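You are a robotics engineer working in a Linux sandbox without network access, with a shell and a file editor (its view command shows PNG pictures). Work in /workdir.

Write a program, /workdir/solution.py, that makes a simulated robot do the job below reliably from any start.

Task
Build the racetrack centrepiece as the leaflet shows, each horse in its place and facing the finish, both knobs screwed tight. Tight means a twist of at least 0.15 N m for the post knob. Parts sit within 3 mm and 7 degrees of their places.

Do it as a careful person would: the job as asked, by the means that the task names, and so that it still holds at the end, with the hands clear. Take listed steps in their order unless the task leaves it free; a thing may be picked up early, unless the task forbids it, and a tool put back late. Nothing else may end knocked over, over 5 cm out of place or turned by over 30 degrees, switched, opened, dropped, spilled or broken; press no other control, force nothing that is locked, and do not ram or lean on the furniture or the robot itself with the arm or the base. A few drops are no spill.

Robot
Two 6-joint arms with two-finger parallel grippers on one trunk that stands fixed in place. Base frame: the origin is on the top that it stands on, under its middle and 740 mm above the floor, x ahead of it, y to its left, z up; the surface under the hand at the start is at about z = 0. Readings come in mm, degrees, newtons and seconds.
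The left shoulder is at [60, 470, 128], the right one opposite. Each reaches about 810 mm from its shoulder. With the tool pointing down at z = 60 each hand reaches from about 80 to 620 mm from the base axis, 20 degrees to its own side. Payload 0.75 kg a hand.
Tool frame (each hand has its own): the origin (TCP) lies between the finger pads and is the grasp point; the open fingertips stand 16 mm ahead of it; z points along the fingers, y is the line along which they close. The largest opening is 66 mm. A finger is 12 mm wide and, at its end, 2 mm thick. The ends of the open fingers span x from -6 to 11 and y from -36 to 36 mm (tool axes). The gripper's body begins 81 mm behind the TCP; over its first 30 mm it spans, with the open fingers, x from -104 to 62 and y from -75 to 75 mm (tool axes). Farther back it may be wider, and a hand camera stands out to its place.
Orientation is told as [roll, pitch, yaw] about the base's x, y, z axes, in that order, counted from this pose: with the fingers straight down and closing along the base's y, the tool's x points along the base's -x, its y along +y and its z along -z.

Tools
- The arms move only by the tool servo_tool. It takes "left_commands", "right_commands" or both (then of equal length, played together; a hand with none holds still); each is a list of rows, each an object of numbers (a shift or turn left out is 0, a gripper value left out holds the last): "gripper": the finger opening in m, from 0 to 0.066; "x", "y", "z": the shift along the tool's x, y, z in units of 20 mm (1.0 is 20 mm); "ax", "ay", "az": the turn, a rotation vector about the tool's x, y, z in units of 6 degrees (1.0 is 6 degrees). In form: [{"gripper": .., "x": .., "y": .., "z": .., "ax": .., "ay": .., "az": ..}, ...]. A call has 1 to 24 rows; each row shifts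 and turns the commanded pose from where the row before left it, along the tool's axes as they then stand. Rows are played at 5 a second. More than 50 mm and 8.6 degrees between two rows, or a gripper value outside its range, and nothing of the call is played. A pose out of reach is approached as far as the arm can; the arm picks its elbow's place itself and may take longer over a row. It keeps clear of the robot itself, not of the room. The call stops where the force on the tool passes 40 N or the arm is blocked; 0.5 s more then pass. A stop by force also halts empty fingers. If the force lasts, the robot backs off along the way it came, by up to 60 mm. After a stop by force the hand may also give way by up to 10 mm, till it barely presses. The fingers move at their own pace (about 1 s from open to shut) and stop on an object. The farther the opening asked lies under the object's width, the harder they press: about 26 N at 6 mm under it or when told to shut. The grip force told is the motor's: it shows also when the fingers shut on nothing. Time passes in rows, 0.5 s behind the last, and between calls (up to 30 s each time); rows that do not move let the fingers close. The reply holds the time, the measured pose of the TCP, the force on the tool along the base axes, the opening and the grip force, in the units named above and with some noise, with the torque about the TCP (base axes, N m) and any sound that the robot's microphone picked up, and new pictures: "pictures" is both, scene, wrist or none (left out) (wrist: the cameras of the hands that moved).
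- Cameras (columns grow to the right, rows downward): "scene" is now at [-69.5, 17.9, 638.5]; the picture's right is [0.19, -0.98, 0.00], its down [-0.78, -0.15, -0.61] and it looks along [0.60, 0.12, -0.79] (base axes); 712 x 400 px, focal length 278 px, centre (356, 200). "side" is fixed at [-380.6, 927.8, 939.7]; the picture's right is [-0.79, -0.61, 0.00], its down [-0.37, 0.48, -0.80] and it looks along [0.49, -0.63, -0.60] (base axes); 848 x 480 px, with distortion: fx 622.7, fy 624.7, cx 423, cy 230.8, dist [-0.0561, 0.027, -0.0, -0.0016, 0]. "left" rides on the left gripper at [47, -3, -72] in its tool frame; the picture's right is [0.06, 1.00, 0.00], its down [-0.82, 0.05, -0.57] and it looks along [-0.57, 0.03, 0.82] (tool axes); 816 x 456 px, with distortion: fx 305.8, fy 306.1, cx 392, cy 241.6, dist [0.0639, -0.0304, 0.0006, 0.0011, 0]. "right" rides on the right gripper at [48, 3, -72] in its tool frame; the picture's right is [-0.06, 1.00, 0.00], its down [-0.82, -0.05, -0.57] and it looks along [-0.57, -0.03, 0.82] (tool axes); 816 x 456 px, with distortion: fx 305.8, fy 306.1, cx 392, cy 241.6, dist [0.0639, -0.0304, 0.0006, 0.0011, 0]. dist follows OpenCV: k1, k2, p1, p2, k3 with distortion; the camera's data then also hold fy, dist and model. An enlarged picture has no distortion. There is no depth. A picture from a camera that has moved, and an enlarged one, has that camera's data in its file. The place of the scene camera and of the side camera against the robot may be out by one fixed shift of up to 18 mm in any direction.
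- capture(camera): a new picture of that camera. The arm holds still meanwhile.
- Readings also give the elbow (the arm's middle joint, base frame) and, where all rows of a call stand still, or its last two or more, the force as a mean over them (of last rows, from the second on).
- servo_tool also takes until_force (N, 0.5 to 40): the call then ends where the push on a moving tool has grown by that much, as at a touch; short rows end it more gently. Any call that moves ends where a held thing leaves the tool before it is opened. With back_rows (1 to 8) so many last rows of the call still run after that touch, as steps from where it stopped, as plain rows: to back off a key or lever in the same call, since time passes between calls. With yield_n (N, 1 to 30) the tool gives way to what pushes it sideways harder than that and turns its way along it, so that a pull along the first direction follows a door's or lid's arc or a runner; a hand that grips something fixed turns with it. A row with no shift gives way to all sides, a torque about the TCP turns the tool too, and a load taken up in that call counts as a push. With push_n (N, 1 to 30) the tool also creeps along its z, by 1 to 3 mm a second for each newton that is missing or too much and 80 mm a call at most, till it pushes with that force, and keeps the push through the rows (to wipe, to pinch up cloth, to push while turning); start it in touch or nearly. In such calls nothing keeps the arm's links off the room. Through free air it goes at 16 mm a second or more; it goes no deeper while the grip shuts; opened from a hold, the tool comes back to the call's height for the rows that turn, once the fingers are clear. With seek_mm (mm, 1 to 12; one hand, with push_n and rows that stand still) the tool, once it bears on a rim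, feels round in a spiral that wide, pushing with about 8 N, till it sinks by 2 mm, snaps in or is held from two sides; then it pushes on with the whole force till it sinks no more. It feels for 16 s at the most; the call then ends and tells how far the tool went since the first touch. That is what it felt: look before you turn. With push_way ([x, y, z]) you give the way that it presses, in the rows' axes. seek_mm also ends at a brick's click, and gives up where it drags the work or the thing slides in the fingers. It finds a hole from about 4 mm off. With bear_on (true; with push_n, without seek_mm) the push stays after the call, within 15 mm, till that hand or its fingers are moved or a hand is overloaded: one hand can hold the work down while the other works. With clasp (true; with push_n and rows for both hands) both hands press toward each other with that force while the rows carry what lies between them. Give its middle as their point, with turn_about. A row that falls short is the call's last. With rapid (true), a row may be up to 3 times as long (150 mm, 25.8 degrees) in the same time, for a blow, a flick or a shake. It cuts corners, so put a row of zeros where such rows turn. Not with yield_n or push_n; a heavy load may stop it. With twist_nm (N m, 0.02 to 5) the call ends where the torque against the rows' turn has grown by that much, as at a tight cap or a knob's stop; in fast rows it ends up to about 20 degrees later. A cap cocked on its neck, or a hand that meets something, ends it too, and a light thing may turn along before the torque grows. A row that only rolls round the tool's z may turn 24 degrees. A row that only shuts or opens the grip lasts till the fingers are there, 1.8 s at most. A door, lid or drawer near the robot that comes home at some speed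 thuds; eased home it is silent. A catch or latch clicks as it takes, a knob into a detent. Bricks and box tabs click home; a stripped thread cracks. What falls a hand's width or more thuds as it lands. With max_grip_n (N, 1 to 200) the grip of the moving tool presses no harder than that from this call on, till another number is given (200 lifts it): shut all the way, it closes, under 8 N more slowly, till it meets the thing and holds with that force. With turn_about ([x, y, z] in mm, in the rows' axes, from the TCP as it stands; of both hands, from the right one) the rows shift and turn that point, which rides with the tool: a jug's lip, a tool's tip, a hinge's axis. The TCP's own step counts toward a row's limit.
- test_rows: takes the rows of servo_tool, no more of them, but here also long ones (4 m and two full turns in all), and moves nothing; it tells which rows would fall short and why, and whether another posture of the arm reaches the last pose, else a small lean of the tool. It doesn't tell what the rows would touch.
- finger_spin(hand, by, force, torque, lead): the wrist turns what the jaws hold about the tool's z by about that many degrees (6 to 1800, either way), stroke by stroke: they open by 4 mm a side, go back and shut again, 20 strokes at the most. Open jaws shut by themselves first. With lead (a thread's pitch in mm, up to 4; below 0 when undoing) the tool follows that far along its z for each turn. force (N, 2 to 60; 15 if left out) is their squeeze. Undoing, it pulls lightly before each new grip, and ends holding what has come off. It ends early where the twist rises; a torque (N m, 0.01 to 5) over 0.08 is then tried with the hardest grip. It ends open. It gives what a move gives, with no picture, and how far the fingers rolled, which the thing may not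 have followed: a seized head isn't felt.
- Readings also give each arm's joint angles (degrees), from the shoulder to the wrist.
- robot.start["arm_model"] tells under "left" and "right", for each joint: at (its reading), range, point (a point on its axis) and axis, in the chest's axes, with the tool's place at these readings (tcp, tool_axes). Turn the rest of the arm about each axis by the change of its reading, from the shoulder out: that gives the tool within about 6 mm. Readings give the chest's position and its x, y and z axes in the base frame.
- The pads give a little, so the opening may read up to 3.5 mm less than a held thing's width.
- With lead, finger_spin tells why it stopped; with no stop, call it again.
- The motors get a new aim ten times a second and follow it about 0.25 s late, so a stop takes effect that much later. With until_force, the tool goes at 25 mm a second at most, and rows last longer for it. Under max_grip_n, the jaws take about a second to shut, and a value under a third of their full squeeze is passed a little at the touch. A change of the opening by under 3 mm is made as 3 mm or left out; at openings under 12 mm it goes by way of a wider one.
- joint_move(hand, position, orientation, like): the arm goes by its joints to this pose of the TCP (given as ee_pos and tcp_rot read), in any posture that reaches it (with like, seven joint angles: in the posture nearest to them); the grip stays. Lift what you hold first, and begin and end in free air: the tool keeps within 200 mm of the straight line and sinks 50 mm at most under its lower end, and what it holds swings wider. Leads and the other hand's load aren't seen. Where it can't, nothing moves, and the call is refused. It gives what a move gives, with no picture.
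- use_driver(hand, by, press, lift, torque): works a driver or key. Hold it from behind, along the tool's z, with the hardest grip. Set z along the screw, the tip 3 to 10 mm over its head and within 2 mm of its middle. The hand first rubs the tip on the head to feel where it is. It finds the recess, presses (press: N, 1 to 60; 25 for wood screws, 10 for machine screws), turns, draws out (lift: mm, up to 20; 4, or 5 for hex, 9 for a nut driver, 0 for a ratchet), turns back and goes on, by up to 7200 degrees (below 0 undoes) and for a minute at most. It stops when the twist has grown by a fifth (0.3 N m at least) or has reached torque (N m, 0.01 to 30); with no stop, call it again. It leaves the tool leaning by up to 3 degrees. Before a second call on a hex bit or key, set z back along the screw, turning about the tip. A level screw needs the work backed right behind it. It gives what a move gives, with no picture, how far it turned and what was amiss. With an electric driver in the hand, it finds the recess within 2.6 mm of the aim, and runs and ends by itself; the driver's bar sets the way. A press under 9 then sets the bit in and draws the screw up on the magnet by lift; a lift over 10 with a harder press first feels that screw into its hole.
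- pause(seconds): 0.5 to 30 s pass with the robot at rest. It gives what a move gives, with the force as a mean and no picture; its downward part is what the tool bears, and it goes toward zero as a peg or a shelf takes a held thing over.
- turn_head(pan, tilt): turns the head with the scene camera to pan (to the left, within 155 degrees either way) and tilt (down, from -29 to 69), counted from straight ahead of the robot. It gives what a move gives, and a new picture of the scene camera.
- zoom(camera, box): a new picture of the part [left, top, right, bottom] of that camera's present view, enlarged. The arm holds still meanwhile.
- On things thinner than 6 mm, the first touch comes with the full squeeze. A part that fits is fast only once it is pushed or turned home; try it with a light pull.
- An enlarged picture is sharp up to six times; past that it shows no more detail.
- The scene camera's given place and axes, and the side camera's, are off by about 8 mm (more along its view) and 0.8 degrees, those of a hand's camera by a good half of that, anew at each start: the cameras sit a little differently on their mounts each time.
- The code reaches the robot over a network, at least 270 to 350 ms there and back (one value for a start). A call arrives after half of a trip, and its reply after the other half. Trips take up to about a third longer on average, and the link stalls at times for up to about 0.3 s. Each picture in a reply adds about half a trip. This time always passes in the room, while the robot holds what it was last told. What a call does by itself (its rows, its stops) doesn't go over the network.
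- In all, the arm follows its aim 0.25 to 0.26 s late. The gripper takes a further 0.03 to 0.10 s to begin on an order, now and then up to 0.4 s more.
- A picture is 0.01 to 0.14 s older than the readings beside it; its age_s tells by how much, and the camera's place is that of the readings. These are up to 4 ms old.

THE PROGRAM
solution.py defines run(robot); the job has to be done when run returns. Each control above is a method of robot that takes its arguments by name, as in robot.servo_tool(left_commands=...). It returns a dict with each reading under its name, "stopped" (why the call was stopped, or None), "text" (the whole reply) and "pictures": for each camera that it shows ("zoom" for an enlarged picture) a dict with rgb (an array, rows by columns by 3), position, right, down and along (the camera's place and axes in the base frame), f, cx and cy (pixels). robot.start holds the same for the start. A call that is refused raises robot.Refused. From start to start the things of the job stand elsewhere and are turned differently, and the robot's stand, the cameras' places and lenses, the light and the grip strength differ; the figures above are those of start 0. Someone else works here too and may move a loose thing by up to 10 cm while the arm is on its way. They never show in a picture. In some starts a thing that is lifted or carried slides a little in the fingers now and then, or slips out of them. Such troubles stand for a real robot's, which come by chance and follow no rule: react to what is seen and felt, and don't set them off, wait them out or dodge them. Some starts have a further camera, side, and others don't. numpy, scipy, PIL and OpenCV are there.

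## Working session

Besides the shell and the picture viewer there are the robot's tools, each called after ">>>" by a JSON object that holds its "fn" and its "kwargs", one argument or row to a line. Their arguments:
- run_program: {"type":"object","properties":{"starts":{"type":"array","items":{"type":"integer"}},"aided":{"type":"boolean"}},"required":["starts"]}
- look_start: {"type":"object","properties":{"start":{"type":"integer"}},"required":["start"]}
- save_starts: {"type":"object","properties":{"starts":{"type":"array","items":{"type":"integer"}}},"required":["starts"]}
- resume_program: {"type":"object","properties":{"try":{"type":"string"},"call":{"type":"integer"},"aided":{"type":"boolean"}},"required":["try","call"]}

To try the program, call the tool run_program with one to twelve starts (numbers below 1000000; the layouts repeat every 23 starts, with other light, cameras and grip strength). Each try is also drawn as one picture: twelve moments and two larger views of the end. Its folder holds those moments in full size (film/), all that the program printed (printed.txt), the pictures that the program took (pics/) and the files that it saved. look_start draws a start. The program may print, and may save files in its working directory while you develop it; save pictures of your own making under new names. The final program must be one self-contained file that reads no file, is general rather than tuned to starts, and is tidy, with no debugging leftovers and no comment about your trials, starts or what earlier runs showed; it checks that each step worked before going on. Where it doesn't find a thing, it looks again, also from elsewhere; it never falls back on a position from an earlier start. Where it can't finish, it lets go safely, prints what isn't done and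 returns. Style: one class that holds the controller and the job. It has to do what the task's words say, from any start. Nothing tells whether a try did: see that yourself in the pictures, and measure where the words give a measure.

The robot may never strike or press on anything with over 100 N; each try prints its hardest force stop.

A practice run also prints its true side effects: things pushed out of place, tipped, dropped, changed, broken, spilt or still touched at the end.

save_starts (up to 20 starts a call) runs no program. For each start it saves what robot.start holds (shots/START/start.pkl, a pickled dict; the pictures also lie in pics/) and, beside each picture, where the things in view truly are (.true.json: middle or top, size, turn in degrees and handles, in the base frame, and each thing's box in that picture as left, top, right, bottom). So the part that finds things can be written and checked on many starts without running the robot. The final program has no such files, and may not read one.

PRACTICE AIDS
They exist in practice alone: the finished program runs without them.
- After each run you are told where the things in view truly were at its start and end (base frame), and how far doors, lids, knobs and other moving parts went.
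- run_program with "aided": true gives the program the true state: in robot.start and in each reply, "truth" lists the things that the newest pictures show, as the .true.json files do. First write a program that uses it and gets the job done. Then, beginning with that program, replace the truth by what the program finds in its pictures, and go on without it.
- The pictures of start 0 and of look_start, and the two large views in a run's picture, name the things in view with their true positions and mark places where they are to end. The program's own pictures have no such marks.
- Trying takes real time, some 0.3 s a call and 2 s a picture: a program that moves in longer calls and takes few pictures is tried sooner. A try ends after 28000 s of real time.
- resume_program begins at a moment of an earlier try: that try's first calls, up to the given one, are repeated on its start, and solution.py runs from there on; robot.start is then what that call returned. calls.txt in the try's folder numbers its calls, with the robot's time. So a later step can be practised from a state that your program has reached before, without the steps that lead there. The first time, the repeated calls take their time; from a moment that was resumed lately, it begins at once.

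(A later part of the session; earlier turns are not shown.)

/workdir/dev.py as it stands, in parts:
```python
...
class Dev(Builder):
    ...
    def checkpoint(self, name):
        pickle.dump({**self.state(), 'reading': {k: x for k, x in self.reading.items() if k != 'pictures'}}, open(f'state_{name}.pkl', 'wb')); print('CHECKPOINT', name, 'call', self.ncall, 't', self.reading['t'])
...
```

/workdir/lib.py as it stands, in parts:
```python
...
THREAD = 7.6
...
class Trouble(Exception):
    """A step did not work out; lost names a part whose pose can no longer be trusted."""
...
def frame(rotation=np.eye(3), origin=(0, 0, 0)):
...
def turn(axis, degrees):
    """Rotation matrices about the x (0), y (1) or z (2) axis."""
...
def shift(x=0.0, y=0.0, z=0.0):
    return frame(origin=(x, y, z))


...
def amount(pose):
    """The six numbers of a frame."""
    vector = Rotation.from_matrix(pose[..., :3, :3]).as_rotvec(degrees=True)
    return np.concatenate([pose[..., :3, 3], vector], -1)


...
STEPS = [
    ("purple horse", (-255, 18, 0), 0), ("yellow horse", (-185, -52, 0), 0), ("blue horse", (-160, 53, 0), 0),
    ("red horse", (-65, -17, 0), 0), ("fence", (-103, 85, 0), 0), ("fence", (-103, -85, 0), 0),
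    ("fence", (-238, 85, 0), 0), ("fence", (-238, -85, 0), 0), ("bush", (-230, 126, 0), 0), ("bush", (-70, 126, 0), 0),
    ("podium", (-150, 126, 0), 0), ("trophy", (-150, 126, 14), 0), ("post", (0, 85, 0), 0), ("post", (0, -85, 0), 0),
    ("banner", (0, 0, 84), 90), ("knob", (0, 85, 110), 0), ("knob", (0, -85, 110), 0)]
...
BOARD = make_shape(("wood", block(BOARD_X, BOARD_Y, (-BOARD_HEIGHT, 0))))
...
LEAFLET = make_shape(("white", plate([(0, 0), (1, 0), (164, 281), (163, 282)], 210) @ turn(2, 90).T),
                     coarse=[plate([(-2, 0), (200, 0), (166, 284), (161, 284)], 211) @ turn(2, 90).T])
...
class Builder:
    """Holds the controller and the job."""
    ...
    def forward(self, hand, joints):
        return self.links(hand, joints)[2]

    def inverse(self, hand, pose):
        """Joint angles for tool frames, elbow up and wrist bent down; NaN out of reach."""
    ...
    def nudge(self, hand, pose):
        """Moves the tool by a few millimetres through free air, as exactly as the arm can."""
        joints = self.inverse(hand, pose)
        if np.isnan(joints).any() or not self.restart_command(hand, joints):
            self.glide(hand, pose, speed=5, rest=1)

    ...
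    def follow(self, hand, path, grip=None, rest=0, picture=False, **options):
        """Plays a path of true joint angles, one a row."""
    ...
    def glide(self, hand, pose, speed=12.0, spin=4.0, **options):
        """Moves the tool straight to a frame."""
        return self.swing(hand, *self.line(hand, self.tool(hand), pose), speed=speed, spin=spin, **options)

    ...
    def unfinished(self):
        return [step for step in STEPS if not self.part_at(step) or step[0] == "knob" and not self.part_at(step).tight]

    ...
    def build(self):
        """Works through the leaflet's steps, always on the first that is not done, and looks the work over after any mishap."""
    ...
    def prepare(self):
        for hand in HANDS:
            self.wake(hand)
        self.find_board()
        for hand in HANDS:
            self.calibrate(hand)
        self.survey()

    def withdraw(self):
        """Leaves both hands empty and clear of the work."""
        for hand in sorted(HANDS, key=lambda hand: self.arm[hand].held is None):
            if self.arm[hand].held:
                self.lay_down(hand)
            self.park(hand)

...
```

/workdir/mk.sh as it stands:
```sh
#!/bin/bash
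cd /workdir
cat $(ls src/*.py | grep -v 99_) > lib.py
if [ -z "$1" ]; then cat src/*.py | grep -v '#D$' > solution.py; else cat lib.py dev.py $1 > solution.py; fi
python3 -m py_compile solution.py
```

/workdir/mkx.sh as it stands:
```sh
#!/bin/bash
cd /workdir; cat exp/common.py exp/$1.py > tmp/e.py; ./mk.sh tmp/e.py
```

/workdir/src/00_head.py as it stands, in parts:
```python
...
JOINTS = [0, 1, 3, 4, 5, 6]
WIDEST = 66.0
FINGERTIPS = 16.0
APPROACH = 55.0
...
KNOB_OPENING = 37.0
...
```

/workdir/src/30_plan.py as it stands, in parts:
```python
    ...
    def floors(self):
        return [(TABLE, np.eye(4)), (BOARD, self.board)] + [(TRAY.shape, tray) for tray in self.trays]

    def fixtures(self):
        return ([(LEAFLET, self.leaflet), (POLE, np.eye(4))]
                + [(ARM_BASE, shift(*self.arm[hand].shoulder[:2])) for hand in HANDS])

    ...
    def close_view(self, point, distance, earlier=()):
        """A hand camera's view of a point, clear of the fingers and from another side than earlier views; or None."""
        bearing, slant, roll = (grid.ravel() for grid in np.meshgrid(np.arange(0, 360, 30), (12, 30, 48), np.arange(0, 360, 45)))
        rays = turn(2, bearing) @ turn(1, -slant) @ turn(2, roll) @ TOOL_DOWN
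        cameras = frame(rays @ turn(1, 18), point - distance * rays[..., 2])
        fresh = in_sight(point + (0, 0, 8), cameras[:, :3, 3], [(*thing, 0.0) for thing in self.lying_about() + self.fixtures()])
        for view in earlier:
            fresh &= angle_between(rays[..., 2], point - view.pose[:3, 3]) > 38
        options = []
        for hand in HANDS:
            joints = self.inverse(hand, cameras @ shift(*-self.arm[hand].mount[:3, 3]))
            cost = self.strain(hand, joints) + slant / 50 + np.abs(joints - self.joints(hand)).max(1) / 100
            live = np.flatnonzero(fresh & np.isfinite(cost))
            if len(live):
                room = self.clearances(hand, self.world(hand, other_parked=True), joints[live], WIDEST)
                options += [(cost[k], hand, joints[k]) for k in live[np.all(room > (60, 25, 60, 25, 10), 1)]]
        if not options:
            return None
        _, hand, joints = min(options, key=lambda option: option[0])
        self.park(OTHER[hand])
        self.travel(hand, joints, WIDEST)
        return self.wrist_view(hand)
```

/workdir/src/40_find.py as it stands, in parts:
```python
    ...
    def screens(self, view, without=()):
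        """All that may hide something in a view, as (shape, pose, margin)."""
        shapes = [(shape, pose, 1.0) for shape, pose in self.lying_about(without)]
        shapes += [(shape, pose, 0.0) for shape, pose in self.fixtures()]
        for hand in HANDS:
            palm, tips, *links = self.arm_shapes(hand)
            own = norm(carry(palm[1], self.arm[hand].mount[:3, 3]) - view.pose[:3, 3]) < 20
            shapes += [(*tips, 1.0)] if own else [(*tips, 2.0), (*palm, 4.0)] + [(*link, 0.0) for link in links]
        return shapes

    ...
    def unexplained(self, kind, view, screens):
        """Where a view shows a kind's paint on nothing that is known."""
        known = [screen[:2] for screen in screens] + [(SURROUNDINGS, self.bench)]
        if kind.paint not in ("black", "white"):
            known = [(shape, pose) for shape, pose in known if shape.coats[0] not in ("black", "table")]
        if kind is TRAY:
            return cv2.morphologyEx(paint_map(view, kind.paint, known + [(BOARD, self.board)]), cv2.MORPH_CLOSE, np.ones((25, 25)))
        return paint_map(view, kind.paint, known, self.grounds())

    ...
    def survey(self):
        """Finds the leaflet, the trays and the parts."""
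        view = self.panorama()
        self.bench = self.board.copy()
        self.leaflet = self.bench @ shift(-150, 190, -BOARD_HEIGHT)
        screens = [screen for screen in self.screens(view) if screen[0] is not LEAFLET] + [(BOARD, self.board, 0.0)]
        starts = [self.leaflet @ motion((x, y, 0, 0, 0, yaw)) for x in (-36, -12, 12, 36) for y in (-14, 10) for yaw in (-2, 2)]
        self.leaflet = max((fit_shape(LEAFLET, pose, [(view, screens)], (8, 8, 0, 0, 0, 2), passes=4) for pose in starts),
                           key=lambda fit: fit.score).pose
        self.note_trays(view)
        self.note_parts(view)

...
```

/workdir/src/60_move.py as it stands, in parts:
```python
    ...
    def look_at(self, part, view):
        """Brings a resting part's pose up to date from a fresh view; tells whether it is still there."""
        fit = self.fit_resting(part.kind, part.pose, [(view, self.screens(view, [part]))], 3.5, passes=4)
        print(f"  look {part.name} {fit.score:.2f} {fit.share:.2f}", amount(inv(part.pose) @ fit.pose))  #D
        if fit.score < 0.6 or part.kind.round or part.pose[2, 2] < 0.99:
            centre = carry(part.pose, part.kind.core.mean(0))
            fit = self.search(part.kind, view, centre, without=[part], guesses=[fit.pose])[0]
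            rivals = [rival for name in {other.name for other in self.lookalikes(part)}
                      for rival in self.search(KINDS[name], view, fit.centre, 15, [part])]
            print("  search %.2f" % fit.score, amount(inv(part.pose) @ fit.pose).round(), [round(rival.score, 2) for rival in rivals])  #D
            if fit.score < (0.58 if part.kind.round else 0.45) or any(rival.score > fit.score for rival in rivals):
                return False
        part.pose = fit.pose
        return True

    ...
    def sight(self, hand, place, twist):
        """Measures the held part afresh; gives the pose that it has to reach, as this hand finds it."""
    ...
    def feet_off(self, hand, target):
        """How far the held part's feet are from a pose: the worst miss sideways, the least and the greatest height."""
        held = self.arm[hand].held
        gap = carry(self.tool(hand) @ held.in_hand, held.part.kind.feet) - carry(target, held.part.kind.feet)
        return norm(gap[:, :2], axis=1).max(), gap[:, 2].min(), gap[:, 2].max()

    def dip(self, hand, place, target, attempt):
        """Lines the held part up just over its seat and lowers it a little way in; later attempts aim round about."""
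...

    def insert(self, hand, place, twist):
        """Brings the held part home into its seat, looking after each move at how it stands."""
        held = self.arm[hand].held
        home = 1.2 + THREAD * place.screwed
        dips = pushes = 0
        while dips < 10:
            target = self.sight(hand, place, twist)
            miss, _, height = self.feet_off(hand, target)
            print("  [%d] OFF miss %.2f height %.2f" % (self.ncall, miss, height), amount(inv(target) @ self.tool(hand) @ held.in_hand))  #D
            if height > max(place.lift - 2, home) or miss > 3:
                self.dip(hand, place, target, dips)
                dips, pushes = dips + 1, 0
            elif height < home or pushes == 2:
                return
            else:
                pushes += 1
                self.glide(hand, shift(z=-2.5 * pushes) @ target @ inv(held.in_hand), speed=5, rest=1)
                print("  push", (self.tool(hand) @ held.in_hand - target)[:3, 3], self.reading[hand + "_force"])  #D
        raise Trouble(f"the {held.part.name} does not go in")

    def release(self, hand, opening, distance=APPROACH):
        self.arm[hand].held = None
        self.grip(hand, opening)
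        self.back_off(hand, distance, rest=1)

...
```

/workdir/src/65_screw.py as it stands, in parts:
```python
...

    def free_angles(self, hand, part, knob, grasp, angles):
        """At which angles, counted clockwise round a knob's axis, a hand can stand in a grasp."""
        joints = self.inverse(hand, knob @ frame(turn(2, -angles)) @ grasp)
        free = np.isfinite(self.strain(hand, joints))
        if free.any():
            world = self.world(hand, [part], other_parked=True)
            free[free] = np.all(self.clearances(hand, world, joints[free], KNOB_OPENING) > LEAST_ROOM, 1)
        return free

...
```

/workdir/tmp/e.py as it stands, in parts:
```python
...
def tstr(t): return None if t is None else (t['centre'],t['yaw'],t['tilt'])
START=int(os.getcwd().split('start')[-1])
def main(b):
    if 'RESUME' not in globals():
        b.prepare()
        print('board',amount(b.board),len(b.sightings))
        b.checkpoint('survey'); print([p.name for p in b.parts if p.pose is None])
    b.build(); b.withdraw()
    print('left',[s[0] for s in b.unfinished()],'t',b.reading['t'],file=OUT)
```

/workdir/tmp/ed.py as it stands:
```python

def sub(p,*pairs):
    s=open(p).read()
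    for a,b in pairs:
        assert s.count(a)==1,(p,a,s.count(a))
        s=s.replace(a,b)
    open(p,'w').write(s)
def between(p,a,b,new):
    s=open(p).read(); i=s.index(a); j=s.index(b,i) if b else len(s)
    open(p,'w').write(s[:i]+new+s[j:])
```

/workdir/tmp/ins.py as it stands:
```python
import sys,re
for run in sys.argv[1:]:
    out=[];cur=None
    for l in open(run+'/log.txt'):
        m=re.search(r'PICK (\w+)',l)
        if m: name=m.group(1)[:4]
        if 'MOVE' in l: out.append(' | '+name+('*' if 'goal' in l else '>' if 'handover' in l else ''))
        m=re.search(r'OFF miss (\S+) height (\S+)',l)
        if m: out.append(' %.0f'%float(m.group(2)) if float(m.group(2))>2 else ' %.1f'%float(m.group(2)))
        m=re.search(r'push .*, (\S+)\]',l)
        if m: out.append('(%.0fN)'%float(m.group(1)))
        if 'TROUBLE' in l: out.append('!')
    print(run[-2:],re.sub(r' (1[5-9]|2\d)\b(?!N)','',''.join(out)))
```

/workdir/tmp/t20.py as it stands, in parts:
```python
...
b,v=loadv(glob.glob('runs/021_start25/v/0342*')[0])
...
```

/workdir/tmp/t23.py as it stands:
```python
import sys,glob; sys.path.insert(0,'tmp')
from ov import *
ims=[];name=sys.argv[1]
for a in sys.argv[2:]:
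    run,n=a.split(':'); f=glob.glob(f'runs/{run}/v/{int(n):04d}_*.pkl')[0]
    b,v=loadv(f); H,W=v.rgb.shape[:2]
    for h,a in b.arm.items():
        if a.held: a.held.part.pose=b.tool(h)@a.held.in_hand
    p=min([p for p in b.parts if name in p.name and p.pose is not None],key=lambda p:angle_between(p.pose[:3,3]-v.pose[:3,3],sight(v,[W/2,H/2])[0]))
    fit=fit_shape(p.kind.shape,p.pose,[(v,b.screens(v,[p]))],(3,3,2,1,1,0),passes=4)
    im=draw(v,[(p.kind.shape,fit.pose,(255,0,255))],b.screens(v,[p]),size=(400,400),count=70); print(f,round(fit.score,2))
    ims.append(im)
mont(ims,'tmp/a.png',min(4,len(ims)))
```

View /workdir/tmp/a.png

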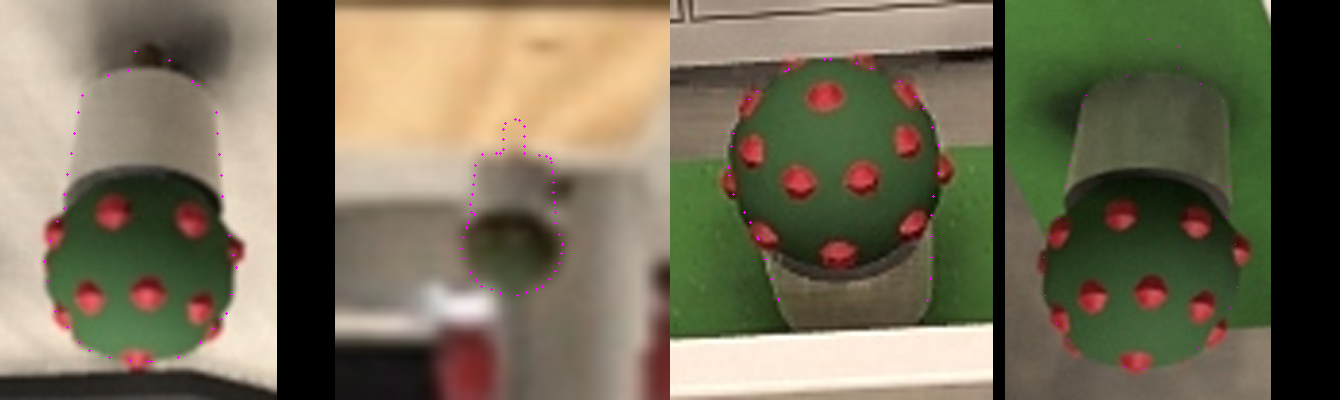

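```bash
cd /workdir && cat > tmp/e1.py <<'E'
from ed import *
sub('src/30_plan.py',('room > (60, 25, 60, 25, 10)','room > (55, 25, 55, 25, 10)'))
sub('src/40_find.py',('''        shapes += [(shape, pose, 0.0) for shape, pose in self.fixtures()]
''','''        shapes += [(*fixture, 0.0) for fixture in self.fixtures()] + [(*floor, -2.0) for floor in self.floors()[1:]]
'''),('known = [screen[:2] for screen in screens] +','known = [(shape, pose) for shape, pose, margin in screens if margin >= 0] +'),
(' if screen[0] is not LEAFLET] + [(BOARD, self.board, 0.0)]',' if screen[0] is not LEAFLET]'))
sub('src/00_head.py',('WIDEST = 66.0\n','STIFFNESS = np.array([3.0, 3.0, 6.3, 1.3, 2.4, 1.0])  # N m a degree\nWIDEST = 66.0\n'))
sub('src/60_move.py',('''    def insert(self''','''    def press(self, hand, force, wriggle):
        """Presses the held part straight down, turning it to and fro about its axis by an angle, and eases off again."""
        held, tool = self.arm[hand].held, self.tool(hand)
        axis = shift(*(tool @ held.in_hand)[:3, 3])
        angles = wriggle * np.r_[0, 0, 0, np.sin(np.linspace(0, 2 * np.pi, 17))] if wriggle else np.zeros(5)
        angles = angles[(np.abs(angles) < 1) | self.free_angles(hand, held.part, axis, inv(axis) @ tool, angles, held.width)]
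        path = self.inverse(hand, shift(z=-1) @ axis @ frame(turn(2, -angles)) @ inv(axis) @ tool)
        levers = np.degrees(self.forward(hand, path[:, None] + np.eye(6)) - self.forward(hand, path)[:, None])[..., 2, 3] / 1000
        self.follow(hand, path - force * np.minimum(np.arange(1, len(path) + 1) / 3, 1)[:, None] * levers / STIFFNESS)
        print("  press", force, np.ptp(angles).round(), (self.tool(hand) - tool)[:3, 3], self.reading[hand + "_force"])  #D
        self.nudge(hand, self.tool(hand))

    def insert(self'''),
('''            elif height < home or pushes == 2:
                return
            else:
                pushes += 1
                self.glide(hand, shift(z=-2.5 * pushes) @ target @ inv(held.in_hand), speed=5, rest=1)
''','''            elif height < home or pushes == 4:
                return
            elif pushes:
                pushes += 1
                self.press(hand, [8, 8, 16][pushes - 2], WRIG[pushes - 2])
            else:
                pushes += 1
                self.glide(hand, shift(z=-2.5 * pushes) @ target @ inv(held.in_hand), speed=5, rest=1)
'''))
sub('src/65_screw.py',('''    def free_angles(self, hand, part, knob, grasp, angles):
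        """At which angles, counted clockwise round a knob's axis, a hand can stand in a grasp."""
        joints = self.inverse(hand, knob @''','''    def free_angles(self, hand, part, axis, grasp, angles, opening=KNOB_OPENING):
        """At which angles, counted clockwise round a part's axis, a hand can stand in a grasp."""
        joints = self.inverse(hand, axis @'''),('joints[free], KNOB_OPENING)','joints[free], opening)'))
open('exp/e14.py','w').write('''START=int(os.getcwd().split('start')[-1])
WRIG=[0,20,20] if START%2 else [20,20,20]
Dev.unfinished=lambda s:[x for x in Builder.unfinished(s) if x in STEPS[8:12]]
MOST_MISHAPS=4
def main(b):
    b.prepare(); b.checkpoint('survey'); print([p.name for p in b.parts if p.pose is None])
    b.build(); b.withdraw()
    print('left',[s[0] for s in b.unfinished()],'t',b.reading['t'],file=OUT)
''')
E
python3 tmp/e1.py && ./mkx.sh e14
```

```text
(no output)
```

>>> {"fn": "run_program", "kwargs": {
  "starts": [24,25,28,29],
  "aided": true
}}

```text
start 24: the program ran to its end; ended at 419 s after 271 calls; force stops 0; side effects: none; picture: runs/022_start24/film.png
truly, at the start (base frame, mm): track fence middle [234.0, 364.0, 30.0], turned -91.0 degrees; track fence middle [284.0, 362.0, 30.0], turned -91.0 degrees; track fence middle [334.0, 361.0, 30.0], turned -91.0 degrees; track fence middle [384.0, 360.0, 30.0], turned -91.0 degrees; red racehorse middle [422.0, -205.0, 38.0], turned -93.0 degrees; blue racehorse middle [322.0, -199.0, 38.0], turned -93.0 degrees; yellow racehorse middle [472.0, -207.0, 38.0], turned -93.0 degrees; purple racehorse middle [372.0, -202.0, 38.0], turned -93.0 degrees; finish post middle [261.0, 463.0, 73.0], turned -91.0 degrees; finish post middle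 [341.0, 461.0, 73.0], turned -91.0 degrees; finish banner middle [615.0, -303.0, 13.0], turned -80.0 degrees; rose bush middle [595.0, -368.0, 13.0], turned -128.0 degrees; rose bush middle [115.0, -306.0, 26.0], turned -4.0 degrees; podium middle [223.0, -288.0, 16.0], turned -155.0 degrees; gold trophy middle [503.0, 529.0, 21.0], turned -90.0 degrees; post knob middle [333.0, 552.0, 12.0], turned 21.0 degrees
truly, at the end (base frame, mm): track fence middle [234.0, 364.0, 30.0], turned -91.0 degrees; track fence middle [284.0, 362.0, 30.0], turned -91.0 degrees; track fence middle [334.0, 361.0, 30.0], turned -91.0 degrees; track fence middle [384.0, 360.0, 30.0], turned -91.0 degrees; red racehorse middle [422.0, -205.0, 38.0], turned -93.0 degrees; blue racehorse middle [322.0, -199.0, 38.0], turned -93.0 degrees; yellow racehorse middle [472.0, -207.0, 38.0], turned -93.0 degrees; purple racehorse middle [372.0, -202.0, 38.0], turned -93.0 degrees; finish post middle [261.0, 463.0, 73.0], turned -91.0 degrees; finish post middle [341.0, 461.0, 73.0], turned -91.0 degrees; finish banner middle [615.0, -303.0, 13.0], turned -80.0 degrees; rose bush middle [476.0, 17.0, 35.0], turned 59.0 degrees; rose bush middle [484.0, 176.0, 35.0], turned 38.0 degrees; podium middle [479.0, 96.0, 25.0], turned -97.0 degrees; gold trophy middle [479.0, 95.0, 55.0], turned -137.0 degrees; post knob middle [333.0, 552.0, 12.0], turned 21.0 degrees
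left [] t 417.3

start 25: the program ran to its end; ended at 560 s after 369 calls; force stops 0; side effects: none; picture: runs/022_start25/film.png
truly, at the start (base frame, mm): track fence middle [232.0, 270.0, 30.0], turned -92.0 degrees; track fence middle [282.0, 268.0, 30.0], turned -92.0 degrees; track fence middle [332.0, 267.0, 30.0], turned -92.0 degrees; track fence middle [382.0, 265.0, 30.0], turned -92.0 degrees; red racehorse middle [384.0, -281.0, 38.0], turned -96.0 degrees; blue racehorse middle [285.0, -271.0, 38.0], turned -96.0 degrees; yellow racehorse middle [434.0, -286.0, 38.0], turned -96.0 degrees; purple racehorse middle [335.0, -276.0, 38.0], turned -96.0 degrees; finish post middle [260.0, 369.0, 73.0], turned -92.0 degrees; finish post middle [340.0, 367.0, 73.0], turned -92.0 degrees; finish banner middle [573.0, -340.0, 13.0], turned 62.0 degrees; rose bush middle [122.0, -220.0, 26.0], turned 47.0 degrees; rose bush middle [414.0, -501.0, 26.0], turned 170.0 degrees; podium middle [46.0, -282.0, 16.0], turned -98.0 degrees; gold trophy middle [358.0, 455.0, 21.0], turned 6.0 degrees; post knob middle [467.0, 342.0, 12.0], turned 91.0 degrees
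truly, at the end (base frame, mm): track fence middle [232.0, 270.0, 30.0], turned -92.0 degrees; track fence middle [282.0, 268.0, 30.0], turned -92.0 degrees; track fence middle [332.0, 267.0, 30.0], turned -92.0 degrees; track fence middle [382.0, 265.0, 30.0], turned -92.0 degrees; red racehorse middle [384.0, -281.0, 38.0], turned -96.0 degrees; blue racehorse middle [285.0, -271.0, 38.0], turned -96.0 degrees; yellow racehorse middle [434.0, -286.0, 38.0], turned -96.0 degrees; purple racehorse middle [335.0, -276.0, 38.0], turned -96.0 degrees; finish post middle [260.0, 369.0, 73.0], turned -92.0 degrees; finish post middle [340.0, 367.0, 73.0], turned -92.0 degrees; finish banner middle [573.0, -340.0, 13.0], turned 62.0 degrees; rose bush middle [448.0, -65.0, 35.0], turned 21.0 degrees; rose bush middle [438.0, 96.0, 35.0], turned -69.0 degrees; podium middle [443.0, 15.0, 25.0], turned 162.0 degrees; gold trophy middle [442.0, 14.0, 55.0], turned -7.0 degrees; post knob middle [467.0, 342.0, 12.0], turned 91.0 degrees
left [] t 557.9

start 28: the program ran to its end; ended at 437 s after 245 calls; force stops 0; side effects: none; picture: runs/022_start28/film.png
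truly, at the start (base frame, mm): track fence middle [202.0, 335.0, 30.0], turned -106.0 degrees; track fence middle [250.0, 321.0, 30.0], turned -106.0 degrees; track fence middle [298.0, 307.0, 30.0], turned -106.0 degrees; track fence middle [346.0, 292.0, 30.0], turned -106.0 degrees; red racehorse middle [313.0, -299.0, 38.0], turned -90.0 degrees; blue racehorse middle [213.0, -299.0, 38.0], turned -90.0 degrees; yellow racehorse middle [363.0, -299.0, 38.0], turned -90.0 degrees; purple racehorse middle [263.0, -299.0, 38.0], turned -90.0 degrees; finish post middle [255.0, 424.0, 73.0], turned -106.0 degrees; finish post middle [331.0, 401.0, 73.0], turned -106.0 degrees; finish banner middle [551.0, -362.0, 13.0], turned -103.0 degrees; rose bush middle [125.0, -138.0, 26.0], turned -33.0 degrees; rose bush middle [405.0, -521.0, 26.0], turned -171.0 degrees; podium middle [358.0, -404.0, 23.0], turned -90.0 degrees; gold trophy middle [459.0, 402.0, 21.0], turned -102.0 degrees; post knob middle [574.0, 404.0, 12.0], turned -146.0 degrees
truly, at the end (base frame, mm): track fence middle [202.0, 335.0, 30.0], turned -106.0 degrees; track fence middle [250.0, 321.0, 30.0], turned -106.0 degrees; track fence middle [298.0, 307.0, 30.0], turned -106.0 degrees; track fence middle [346.0, 292.0, 30.0], turned -106.0 degrees; red racehorse middle [313.0, -299.0, 38.0], turned -90.0 degrees; blue racehorse middle [213.0, -299.0, 38.0], turned -90.0 degrees; yellow racehorse middle [363.0, -299.0, 38.0], turned -90.0 degrees; purple racehorse middle [263.0, -299.0, 38.0], turned -90.0 degrees; finish post middle [255.0, 424.0, 73.0], turned -106.0 degrees; finish post middle [331.0, 401.0, 73.0], turned -106.0 degrees; finish banner middle [551.0, -362.0, 13.0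], turned -103.0 degrees; rose bush middle [467.0, 105.0, 35.0], turned 8.0 degrees; rose bush middle [476.0, -56.0, 35.0], turned -104.0 degrees; podium middle [471.0, 24.0, 25.0], turned 95.0 degrees; gold trophy middle [471.0, 25.0, 55.0], turned -114.0 degrees; post knob middle [574.0, 404.0, 12.0], turned -146.0 degrees
left [] t 434.8

start 29: the program ran to its end; ended at 343 s after 220 calls; force stops 0; side effects: none; picture: runs/022_start29/film.png
truly, at the start (base frame, mm): track fence middle [172.0, 322.0, 30.0], turned -125.0 degrees; track fence middle [213.0, 294.0, 30.0], turned -125.0 degrees; track fence middle [254.0, 265.0, 30.0], turned -125.0 degrees; track fence middle [295.0, 236.0, 30.0], turned -125.0 degrees; red racehorse middle [315.0, -324.0, 38.0], turned -92.0 degrees; blue racehorse middle [215.0, -320.0, 38.0], turned -92.0 degrees; yellow racehorse middle [365.0, -326.0, 38.0], turned -92.0 degrees; purple racehorse middle [265.0, -322.0, 38.0], turned -92.0 degrees; finish post middle [250.0, 390.0, 73.0], turned -125.0 degrees; finish post middle [315.0, 344.0, 73.0], turned -125.0 degrees; finish banner middle [578.0, -354.0, 13.0], turned 115.0 degrees; rose bush middle [97.0, -266.0, 26.0], turned 48.0 degrees; rose bush middle [437.0, -307.0, 26.0], turned 124.0 degrees; podium middle [467.0, -391.0, 16.0], turned 17.0 degrees; gold trophy middle [451.0, 443.0, 21.0], turned 110.0 degrees; post knob middle [537.0, 362.0, 12.0], turned 128.0 degrees
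truly, at the end (base frame, mm): track fence middle [172.0, 322.0, 30.0], turned -125.0 degrees; track fence middle [213.0, 294.0, 30.0], turned -125.0 degrees; track fence middle [254.0, 265.0, 30.0], turned -125.0 degrees; track fence middle [295.0, 236.0, 30.0], turned -125.0 degrees; red racehorse middle [315.0, -324.0, 38.0], turned -92.0 degrees; blue racehorse middle [215.0, -320.0, 38.0], turned -92.0 degrees; yellow racehorse middle [365.0, -326.0, 38.0], turned -92.0 degrees; purple racehorse middle [265.0, -322.0, 38.0], turned -92.0 degrees; finish post middle [250.0, 390.0, 73.0], turned -125.0 degrees; finish post middle [315.0, 344.0, 73.0], turned -125.0 degrees; finish banner middle [578.0, -354.0, 13.0], turned 115.0 degrees; rose bush middle [431.0, -106.0, 36.0], turned -93.0 degrees; rose bush middle [437.0, 54.0, 35.0], turned -105.0 degrees; podium middle [433.0, -24.0, 25.0], turned 63.0 degrees; gold trophy middle [433.0, -24.0, 55.0], turned 93.0 degrees; post knob middle [537.0, 362.0, 12.0], turned 128.0 degrees
left [] t 341.2
```

```bash
cd /workdir && sed -i "s/        if 'TROUBLE' in l/        m=re.search(r'press (\\\\S+) (\\\\S+)',l)\n        if m: out.append('(P%s,%s)'%m.groups())\n&/" tmp/ins.py && python3 tmp/ins.py runs/022_*; for s in 24 25 28 29; do echo == $s; grep "TROUBLE\|PICK\|LOCATE\|lead\|examined\|stands\|LAY\|SITS\|^  put\|NOTE\|REFU" runs/022_start$s/log.txt | cut -c1-125 | sed 's/  */ /g; s/\(put [0-9.]*\).*/\1/' | tr '\n' '|' | sed 's/|\[/\n[/g'; echo; done
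```

```text
24  | bush 6(10N) 0.1 | bush* 5(4N) 0.1 | bush* 10 10 10 11 9(10N) 5(P8,40.0) 0.5 | podi 6(8N) 0.0 | podi* 10 6(6N) 3(P8,40.0) -0.1 | trop* 0.2
25 ! | bush* 10 10 10 10 10 10 10 10 10! | bush* 12 10 10 10 10 12 8(7N) 6(P8,0.0) 4(P8,40.0) 0.6 | bush* 11 9(10N) 5(P8,0.0) 5(P8,40.0) 2(P16,40.0) -1.2! | podi* 4(3N) -1.4 11 5(1N) 0.1! | trop* 0.8
28  | bush* 9(10N) 8(P8,40.0) 3(P8,40.0) 1.2(P16,40.0) 0.1 | bush* 9(5N) 8(P8,40.0) -3.0! | podi* 6(3N) 0.3 | trop* 0.8
29  | bush* 7(2N) 9(P8,0.0) 5(P8,40.0) -1.1! | bush* 9 11 9(16N) 5(P8,0.0) 5(P8,40.0) 1.2 | podi* 6(3N) 0.1 | trop* 0.6
== 24
[37] PICK bush right slant 0 width 29 skew 0 cost 4.1 at [ 116.89 -305.1 11.83] t 78.5| put 0.61
[64] PICK bush left slant 4 width 29 skew 0 cost 0.1 at [265.31 -43.3 19.91] t 137.9| put 0.63
[107] LOCATE bush t 185.9| [110] lead [ 564.19 -351.81 36.9 ] 0.34 0.68 [ 586.38 -368.01 14.24]| [113] lead [ 586.38 -368.01 14.24] 0.32 0.79 [ 585.02 -366.22 15.19]| examined 0.61 [0.65 0.69 0.72 0.06] [ 608.84 -379.48 12.1 -78.83 -37.9 56.18]
[113] PICK bush right slant 38 width 29 skew 0 cost 5.0 at [ 608.84 -379.48 12.1 ] t 203.4| put 0.65
[175] PICK podium right slant 0 width 38 skew 0 cost 4.1 at [ 225.59 -289.78 9.97] t 283.2| put 0.69
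[202] PICK podium left slant 8 width 38 skew 0 cost 0.1 at [265.24 -43.24 19.91] t 320.5| put 0.69
[242] PICK trophy left slant 8 width 26 skew 0 cost 0.2 at [514.84 526.61 -1.39] t 377.6| put 0.59| stands bush 0.66/0.94 0.56/0.91 0.63/0.62| stands bush 0.57/0.95 0.49/0.88 0.65/0.88| stands podium 0.62/0.80 0.67/0.92 0.69/0.67| stands trophy 0.69/0.59 0.82/0.61 0.81/0.64|
== 25
[37] PICK bush right slant 30 width 29 skew 0 cost 2.2 at [ 414.46 -506.25 12.22] t 83.7
[40] TROUBLE the bush is not where it was
[54] LOCATE bush t 123.4| [57] lead [ 414.74 -505.61 39.06] 0.71 0.69 [ 416.93 -507.84 39.03]| [60] lead [ 416.93 -507.84 39.03] 0.71 0.66 [ 417.74 -506.13 37.97]| [63] lead [ 416.93 -507.84 39.03] 0.74 0.67 [ 416.18 -506.32 38.73]| examined 0.62 [0.62 0.63 0.62 0.67 0. ] [ 417.21 -507.68 10.07 0. 0. 12.09]
[63] PICK bush right slant 30 width 29 skew 0 cost 2.2 at [ 417.21 -507.68 10.07] t 143.8
[135] TROUBLE the bush does not go in| put 0.57
[207] PICK bush right slant 8 width 29 skew 0 cost 0.1 at [ 124.93 -223.68 11.79] t 324.3| put 0.64
[255] PICK podium right slant 15 width 38 skew 0 cost 0.7 at [ 49.15 -285.68 10.17] t 389.8|NOTE 259 right hand out of reach, approached as far as the arm can: row 3 (row 3: the arm would meet the robot's body; short 
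[260] TROUBLE the right arm fell short| stands bush 0.73/0.95 0.65/0.89 0.69/0.90| stands bush 0.59/0.95 0.61/0.91 0.68/0.88
[266] PICK podium right slant 15 width 38 skew 0 cost 0.8 at [ 48.75 -283.18 12.1 ] t 405.7| put 0.68
[309] PICK trophy left slant 27 width 26 skew 0 cost 3.7 at [357.68 443.14 10.8 ] t 460.9
[314] TROUBLE the trophy is not where it was| stands bush 0.73/0.95 0.65/0.89 0.68/0.90| stands bush 0.57/0.95 0.63/0.91 0.68/0.88| stands podium 0.69/1.00 0.77/0.83 0.74/0.85
[331] LOCATE trophy t 482.1| [334] lead [375.12 461.4 11.74] 0.57 0.85 [368.58 451.69 26.07]| [337] lead [368.58 451.69 26.07] 0.85 0.88 [372.62 452.94 24.06]| [340] lead [368.58 451.69 26.07] 0.65 0.82 [368.12 453.84 21.93]| examined 0.63 [0.57 0.79 0.54 0.84 0. ] [369.46 451.7 1.44 0. 0. 14.29]
[340] PICK trophy left slant 15 width 26 skew 0 cost 0.6 at [369.46 451.7 1.44] t 507.4| put 0.62| stands bush 0.73/0.95 0.68/0.63 0.68/0.90| stands bush 0.58/0.95 0.63/0.91 0.66/0.65| stands podium 0.63/0.81 0.73/0.70 0.74/0.79| stands trophy 0.70/0.59 0.83/0.77 0.83/0.62|
== 28
[37] PICK bush left slant 15 width 29 skew 0 cost 0.4 at [ 126.98 -139.61 11.67] t 82.5| put 0.60
[79] PICK bush right slant 8 width 29 skew 0 cost 0.4 at [ 404.33 -520.91 12.98] t 169.8| put 0.54
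[127] LOCATE podium t 228.6| [130] lead [ 753.58 -299.3 18.56] 0.07 0.68 [ 754.36 -322.21 21.07]| examined 0.18 [0.18 0.71 0. ] [ 756.05 -335.09 10.36 -1.58 32.47 5.41]| [150] lead [ 362.18 -404.34 26.12] 0.66 0.54 [ 361.88 -404.6 27.29]| [153] lead [ 361.88 -404.6 27.29] 0.74 0.87 [ 362.38 -405.61 26.7 ]| [156] lead [ 361.88 -404.6 27.29] 0.75 0.90 [ 363.95 -404.97 27.39]| examined 0.71 [0.66 0.73 0.74 0.78 0. ] [ 360.58 -405.85 17.94 0. 0. 0. ]
[156] PICK podium right slant 30 width 38 skew 0 cost 1.7 at [ 360.58 -405.85 17.94] t 302.0
[159] TROUBLE the podium is not where it was| stands bush 0.58/0.96 0.61/0.90 0.59/0.88| stands bush 0.60/0.95 0.58/0.88 0.61/0.89
[176] LOCATE podium t 318.0| [179] lead [ 362.64 -404.98 27.97] 0.93 0.92 [ 362.56 -404.87 27.46]| [182] lead [ 362.56 -404.87 27.46] 0.70 0.37 [ 362.5 -405.4 27.02]| [185] lead [ 362.56 -404.87 27.46] 0.90 0.92 [ 364.05 -404.09 26.99]| examined 0.74 [0.83 0.6 0.8 0.75 0. ] [ 360.72 -405.72 17.95 0. 0. 12.84]
[185] PICK podium right slant 30 width 38 skew 0 cost 1.7 at [ 360.72 -405.72 17.95] t 346.2| put 0.70
[213] PICK trophy left slant 15 width 26 skew 0 cost 0.7 at [463.16 400.98 -1.06] t 388.9| put 0.69| stands bush 0.59/0.96 0.64/0.90 0.57/0.70| stands bush 0.59/0.95 0.63/0.63 0.60/0.89| stands podium 0.61/0.81 0.72/0.76 0.69/0.85| stands trophy 0.74/0.59 0.84/0.62 0.83/0.62|
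== 29
[37] PICK bush right slant 30 width 29 skew 0 cost 1.6 at [ 439.96 -306.09 12.33] t 81.0| put 0.57
[75] PICK bush right slant 0 width 29 skew 0 cost 0.0 at [ 100.94 -267.08 11.69] t 153.8
[78] TROUBLE the bush is not where it was| stands bush 0.65/0.95 0.59/0.89 0.67/0.89
[95] LOCATE bush t 165.1| [98] lead [ 101.08 -266.39 38.53] 0.14 0.00 [ 95.4 -266.27 38.55]| [101] lead [ 94.88 -192.2 14.94] 0.60 0.72 [ 95.52 -191.67 15.42]| [104] lead [ 95.52 -191.67 15.42] 0.54 0.66 [ 94.12 -190.98 15.99]| [107] lead [ 95.52 -191.67 15.42] 0.19 0.47 [ 94.52 -194.76 15.56]| examined 0.65 [0.69 0.63 0.63 0.6 0. ] [ 98.3 -217.97 10.88 -66.94 61.01 77.01]
[107] PICK bush right slant 37 width 29 skew 0 cost 3.4 at [ 98.3 -217.97 10.88] t 192.8| put 0.48
[159] PICK podium right slant 15 width 38 skew 0 cost 6.7 at [ 464.78 -385.5 18.56] t 259.2
[162] PICK podium right slant 8 width 38 skew 0 cost 0.2 at [ 470.33 -390. 10.49] t 265.7| put 0.72
[189] PICK trophy left slant 15 width 26 skew 0 cost 1.3 at [452.27 444.88 -1.66] t 297.7| put 0.72| stands bush 0.56/0.97 0.52/0.64 0.53/0.91| stands bush 0.65/0.95 0.58/0.89 0.70/0.64| stands podium 0.69/0.80 0.70/0.70 0.81/0.80| stands trophy 0.74/0.59 0.83/0.77 0.78/0.61|
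```

```bash
cd /workdir && grep -h -B2 "is not where" runs/022_*/log.txt | cut -c1-100; grep -h "^  look" runs/02[012]_*/log.txt | awk '{n=$2; s=($3=="horse")?$4:$3; a[n]=a[n]" "s*100} END{for(k in a) print k,a[k]}'; grep -B12 -A3 "NOTE 259" runs/022_start25/log.txt | cut -c1-250 | tail -9; sed -n '/\[266\] PICK/,/put/p' runs/022_start25/log.txt | grep "held\|OFF" | cut -c1-150
```

```text
  look bush 0.56 1.00 [ 2.35 -0.48 -0.8   0.    0.    0.  ]
  search 0.57 [ 3. -1. -1.  0.  0.  0.] []
[40] TROUBLE the bush is not where it was
--
  look trophy 0.21 1.00 [ 0.26 -1.19  1.5  -1.97 -0.    0.1 ]
  search 0.52 [ 12.  -2.  14.  34. -82. -36.] [np.float64(0.77)]
[314] TROUBLE the trophy is not where it was
--
  look podium 0.54 1.00 [ 0.06 -0.03 -0.11  0.    0.    0.  ]
  search 0.54 [ 0. -0. -0.  0.  0.  0.] []
[159] TROUBLE the podium is not where it was
--
  look bush 0.08 1.00 [-0.25  3.13  0.04  0.    0.   -0.  ]
  search 0.09 [ 5.  7.  0.  0.  0. -0.] []
[78] TROUBLE the bush is not where it was
banner  91 95 90
fence  87 60 79 76 74 86 88 91 72 80 79 82 79 77 82 82 86 72 74 80 89 81 89 82
purple  89 86 80 90 78 87 88
red  89 85 89 82 90 89
yellow  66 85 82 78 61 74
bush  59 60 64 65 68 62 69 68 69 65 66 61 69 60 59 69 56 60 63 68 68 71 8 66
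trophy  73 21 79 88 88
podium  77 64 92 67 54 60 52 83
knob  3 33 45 76 75 75 61 19 19 81 87
post  58 70 75 78 65 82 73 71 86
blue  78 88 94 79 87 88
  truth [448.0, -66.0, 35.0] 21.0 0 want [452.7 -70.8  34.9]
CHECKPOINT s15 call 255 t 389.8
[255] PICK podium right slant 15 width 38 skew 0 cost 0.7 at [  49.15 -285.68   10.17] t 389.8
  look podium 0.92 1.00 [0.48 2.72 1.44 0.   0.   0.  ]
  search 0.93 [0. 3. 2. 0. 0. 0.] []
NOTE 259 right hand out of reach, approached as far as the arm can: row 3 (row 3: the arm would meet the robot's body; short by 5.0 mm and 0.0 degrees)
[260] TROUBLE the right arm fell short
  board 0.82 [ 0.14 -0.16  0.    0.    0.   -0.03]
  stands bush 0.73/0.95 0.65/0.89 0.69/0.90
  held 0.74 [(114, 0.72)] [-0.55  0.29  0.4   0.04 -0.06 -0.01] [0.32 0.29 0.64 1.57 1.81 0.97]
  held 0.72 [(122, 0.73), (35, 0.45), (94, 0.8)] [ 0.58  0.18 -1.01  0.56  1.46 -0.17] [0.14 0.17 0.16 0.84 0.87 0.95]
  [279] OFF miss 2.35 height 23.34 [ 1.92 -0.45 23.33 -0.81 -1.83 -0.05]
  held 0.63 [(119, 0.63), (23, 0.4), (75, 0.7)] [-0.19 -0.19  0.41  0.16 -0.48  0.01] [0.15 0.18 0.18 0.92 0.99 0.96]
  [284] OFF miss 0.73 height 4.44 [ 0.64 -0.41  4.44  0.17  0.09  0.08]
  held 0.70 [(57, 0.82), (43, 0.59)] [-0.49  0.2   1.77 -0.62 -4.8  -0.14] [0.45 0.46 0.29 1.38 1.42 0.98]
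  [288] OFF miss 3.21 height -1.45 [-1.79  1.4  -1.49  3.08  3.83  0.12]
  held 0.67 [(117, 0.7), (50, 0.44), (90, 0.74)] [ 0.36 -0.21 -2.04  0.45  5.8  -0.06] [0.14 0.19 0.17 0.89 0.89 0.95]
  [294] OFF miss 2.49 height 10.92 [ 0.87 -1.13 10.87 -3.83 -4.03 -0.04]
  held 0.67 [(118, 0.64), (18, 0.38), (76, 0.76)] [-0.06  0.08  0.09  0.02  0.55  0.02] [0.15 0.18 0.18 0.9  0.96 0.95]
  [300] OFF miss 0.84 height 5.09 [ 0.47 -0.52  5.09 -0.53 -0.5   0.06]
  held 0.67 [(114, 0.65), (64, 0.7)] [-0.25 -0.06  0.04 -0.3   0.7  -0.  ] [0.17 0.2  0.21 0.96 0.98 0.96]
  [304] OFF miss 0.42 height 0.15 [ 0.35  0.17  0.15 -0.63 -0.37  0.06]
```

```bash
cd /workdir && cat > tmp/e1.py <<'E'
from ed import *
between('src/60_move.py','    def press(','    def release(','''    def press(self, hand, force):
        """Presses the held part straight down, a round one with a turn to and fro, and eases off again."""
        held, tool = self.arm[hand].held, self.tool(hand)
        axis = shift(*(tool @ held.in_hand)[:3, 3])
        angles = 20 * np.r_[0, 0, 0, np.sin(np.linspace(0, 2 * np.pi, 17))] if held.part.kind.round else np.zeros(5)
        angles = angles[(np.abs(angles) < 1) | self.free_angles(hand, held.part, axis, inv(axis) @ tool, angles, held.width)]
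        path = self.inverse(hand, shift(z=-1) @ axis @ frame(turn(2, -angles)) @ inv(axis) @ tool)
        levers = np.degrees(self.forward(hand, path[:, None] + np.eye(6)) - self.forward(hand, path)[:, None])[..., 2, 3] / 1000
        self.follow(hand, path - force * np.minimum(np.arange(1, len(path) + 1) / 3, 1)[:, None] * levers / STIFFNESS)
        print("  press", force, np.ptp(angles).round(), (self.tool(hand) - tool)[:3, 3], self.reading[hand + "_force"])  #D
        self.nudge(hand, self.tool(hand))

    def insert(self, hand, place, twist):
        """Brings the held part home into its seat, looking after each move at how it stands."""
        held = self.arm[hand].held
        home = 1.2 + THREAD * place.screwed
        snug = held.part.kind.round and held.part.kind.foot > 0
        dips = pushes = 0
        while dips < 10:
            target = self.sight(hand, place, twist)
            miss, _, height = self.feet_off(hand, target)
            print("  [%d] OFF miss %.2f height %.2f" % (self.ncall, miss, height), amount(inv(target) @ self.tool(hand) @ held.in_hand))  #D
            entry = 0.4 if snug and miss < 1.2 and not pushes else 2
            if height > max(place.lift - entry, home) or miss > (6 if height < home else 3):
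                self.dip(hand, place, target, dips)
                dips, pushes = dips + 1, 0
            elif height < home or pushes == 4:
                return
            elif pushes or snug:
                pushes += 1
                self.press(hand, 4 * pushes + 7 * snug)
            else:
                pushes += 1
                self.glide(hand, shift(z=-2.5) @ target @ inv(held.in_hand), speed=5, rest=1)
                print("  push", (self.tool(hand) @ held.in_hand - target)[:3, 3], self.reading[hand + "_force"])  #D
        raise Trouble(f"the {held.part.name} does not go in")

''')
sub('src/60_move.py',('(0.58 if part.kind.round else 0.45)','(0.58 if part.kind.paint == "gold" else 0.45)'))
sub('exp/e14.py',('STEPS[8:12]','STEPS[12:]'))
E
python3 tmp/e1.py && ./mkx.sh e14
python3 tmp/t23.py banner 020_start24:96 020_start24:106 020_start24:107 020_start24:121; sed -i 's/size=(400,400)/size=(480,300)/' tmp/t23.py
```

```text
runs/020_start24/v/0096_right.pkl 0.93
runs/020_start24/v/0106_zscene.pkl 0.81
runs/020_start24/v/0107_zleft.pkl 0.97
runs/020_start24/v/0121_zleft.pkl 0.95
```

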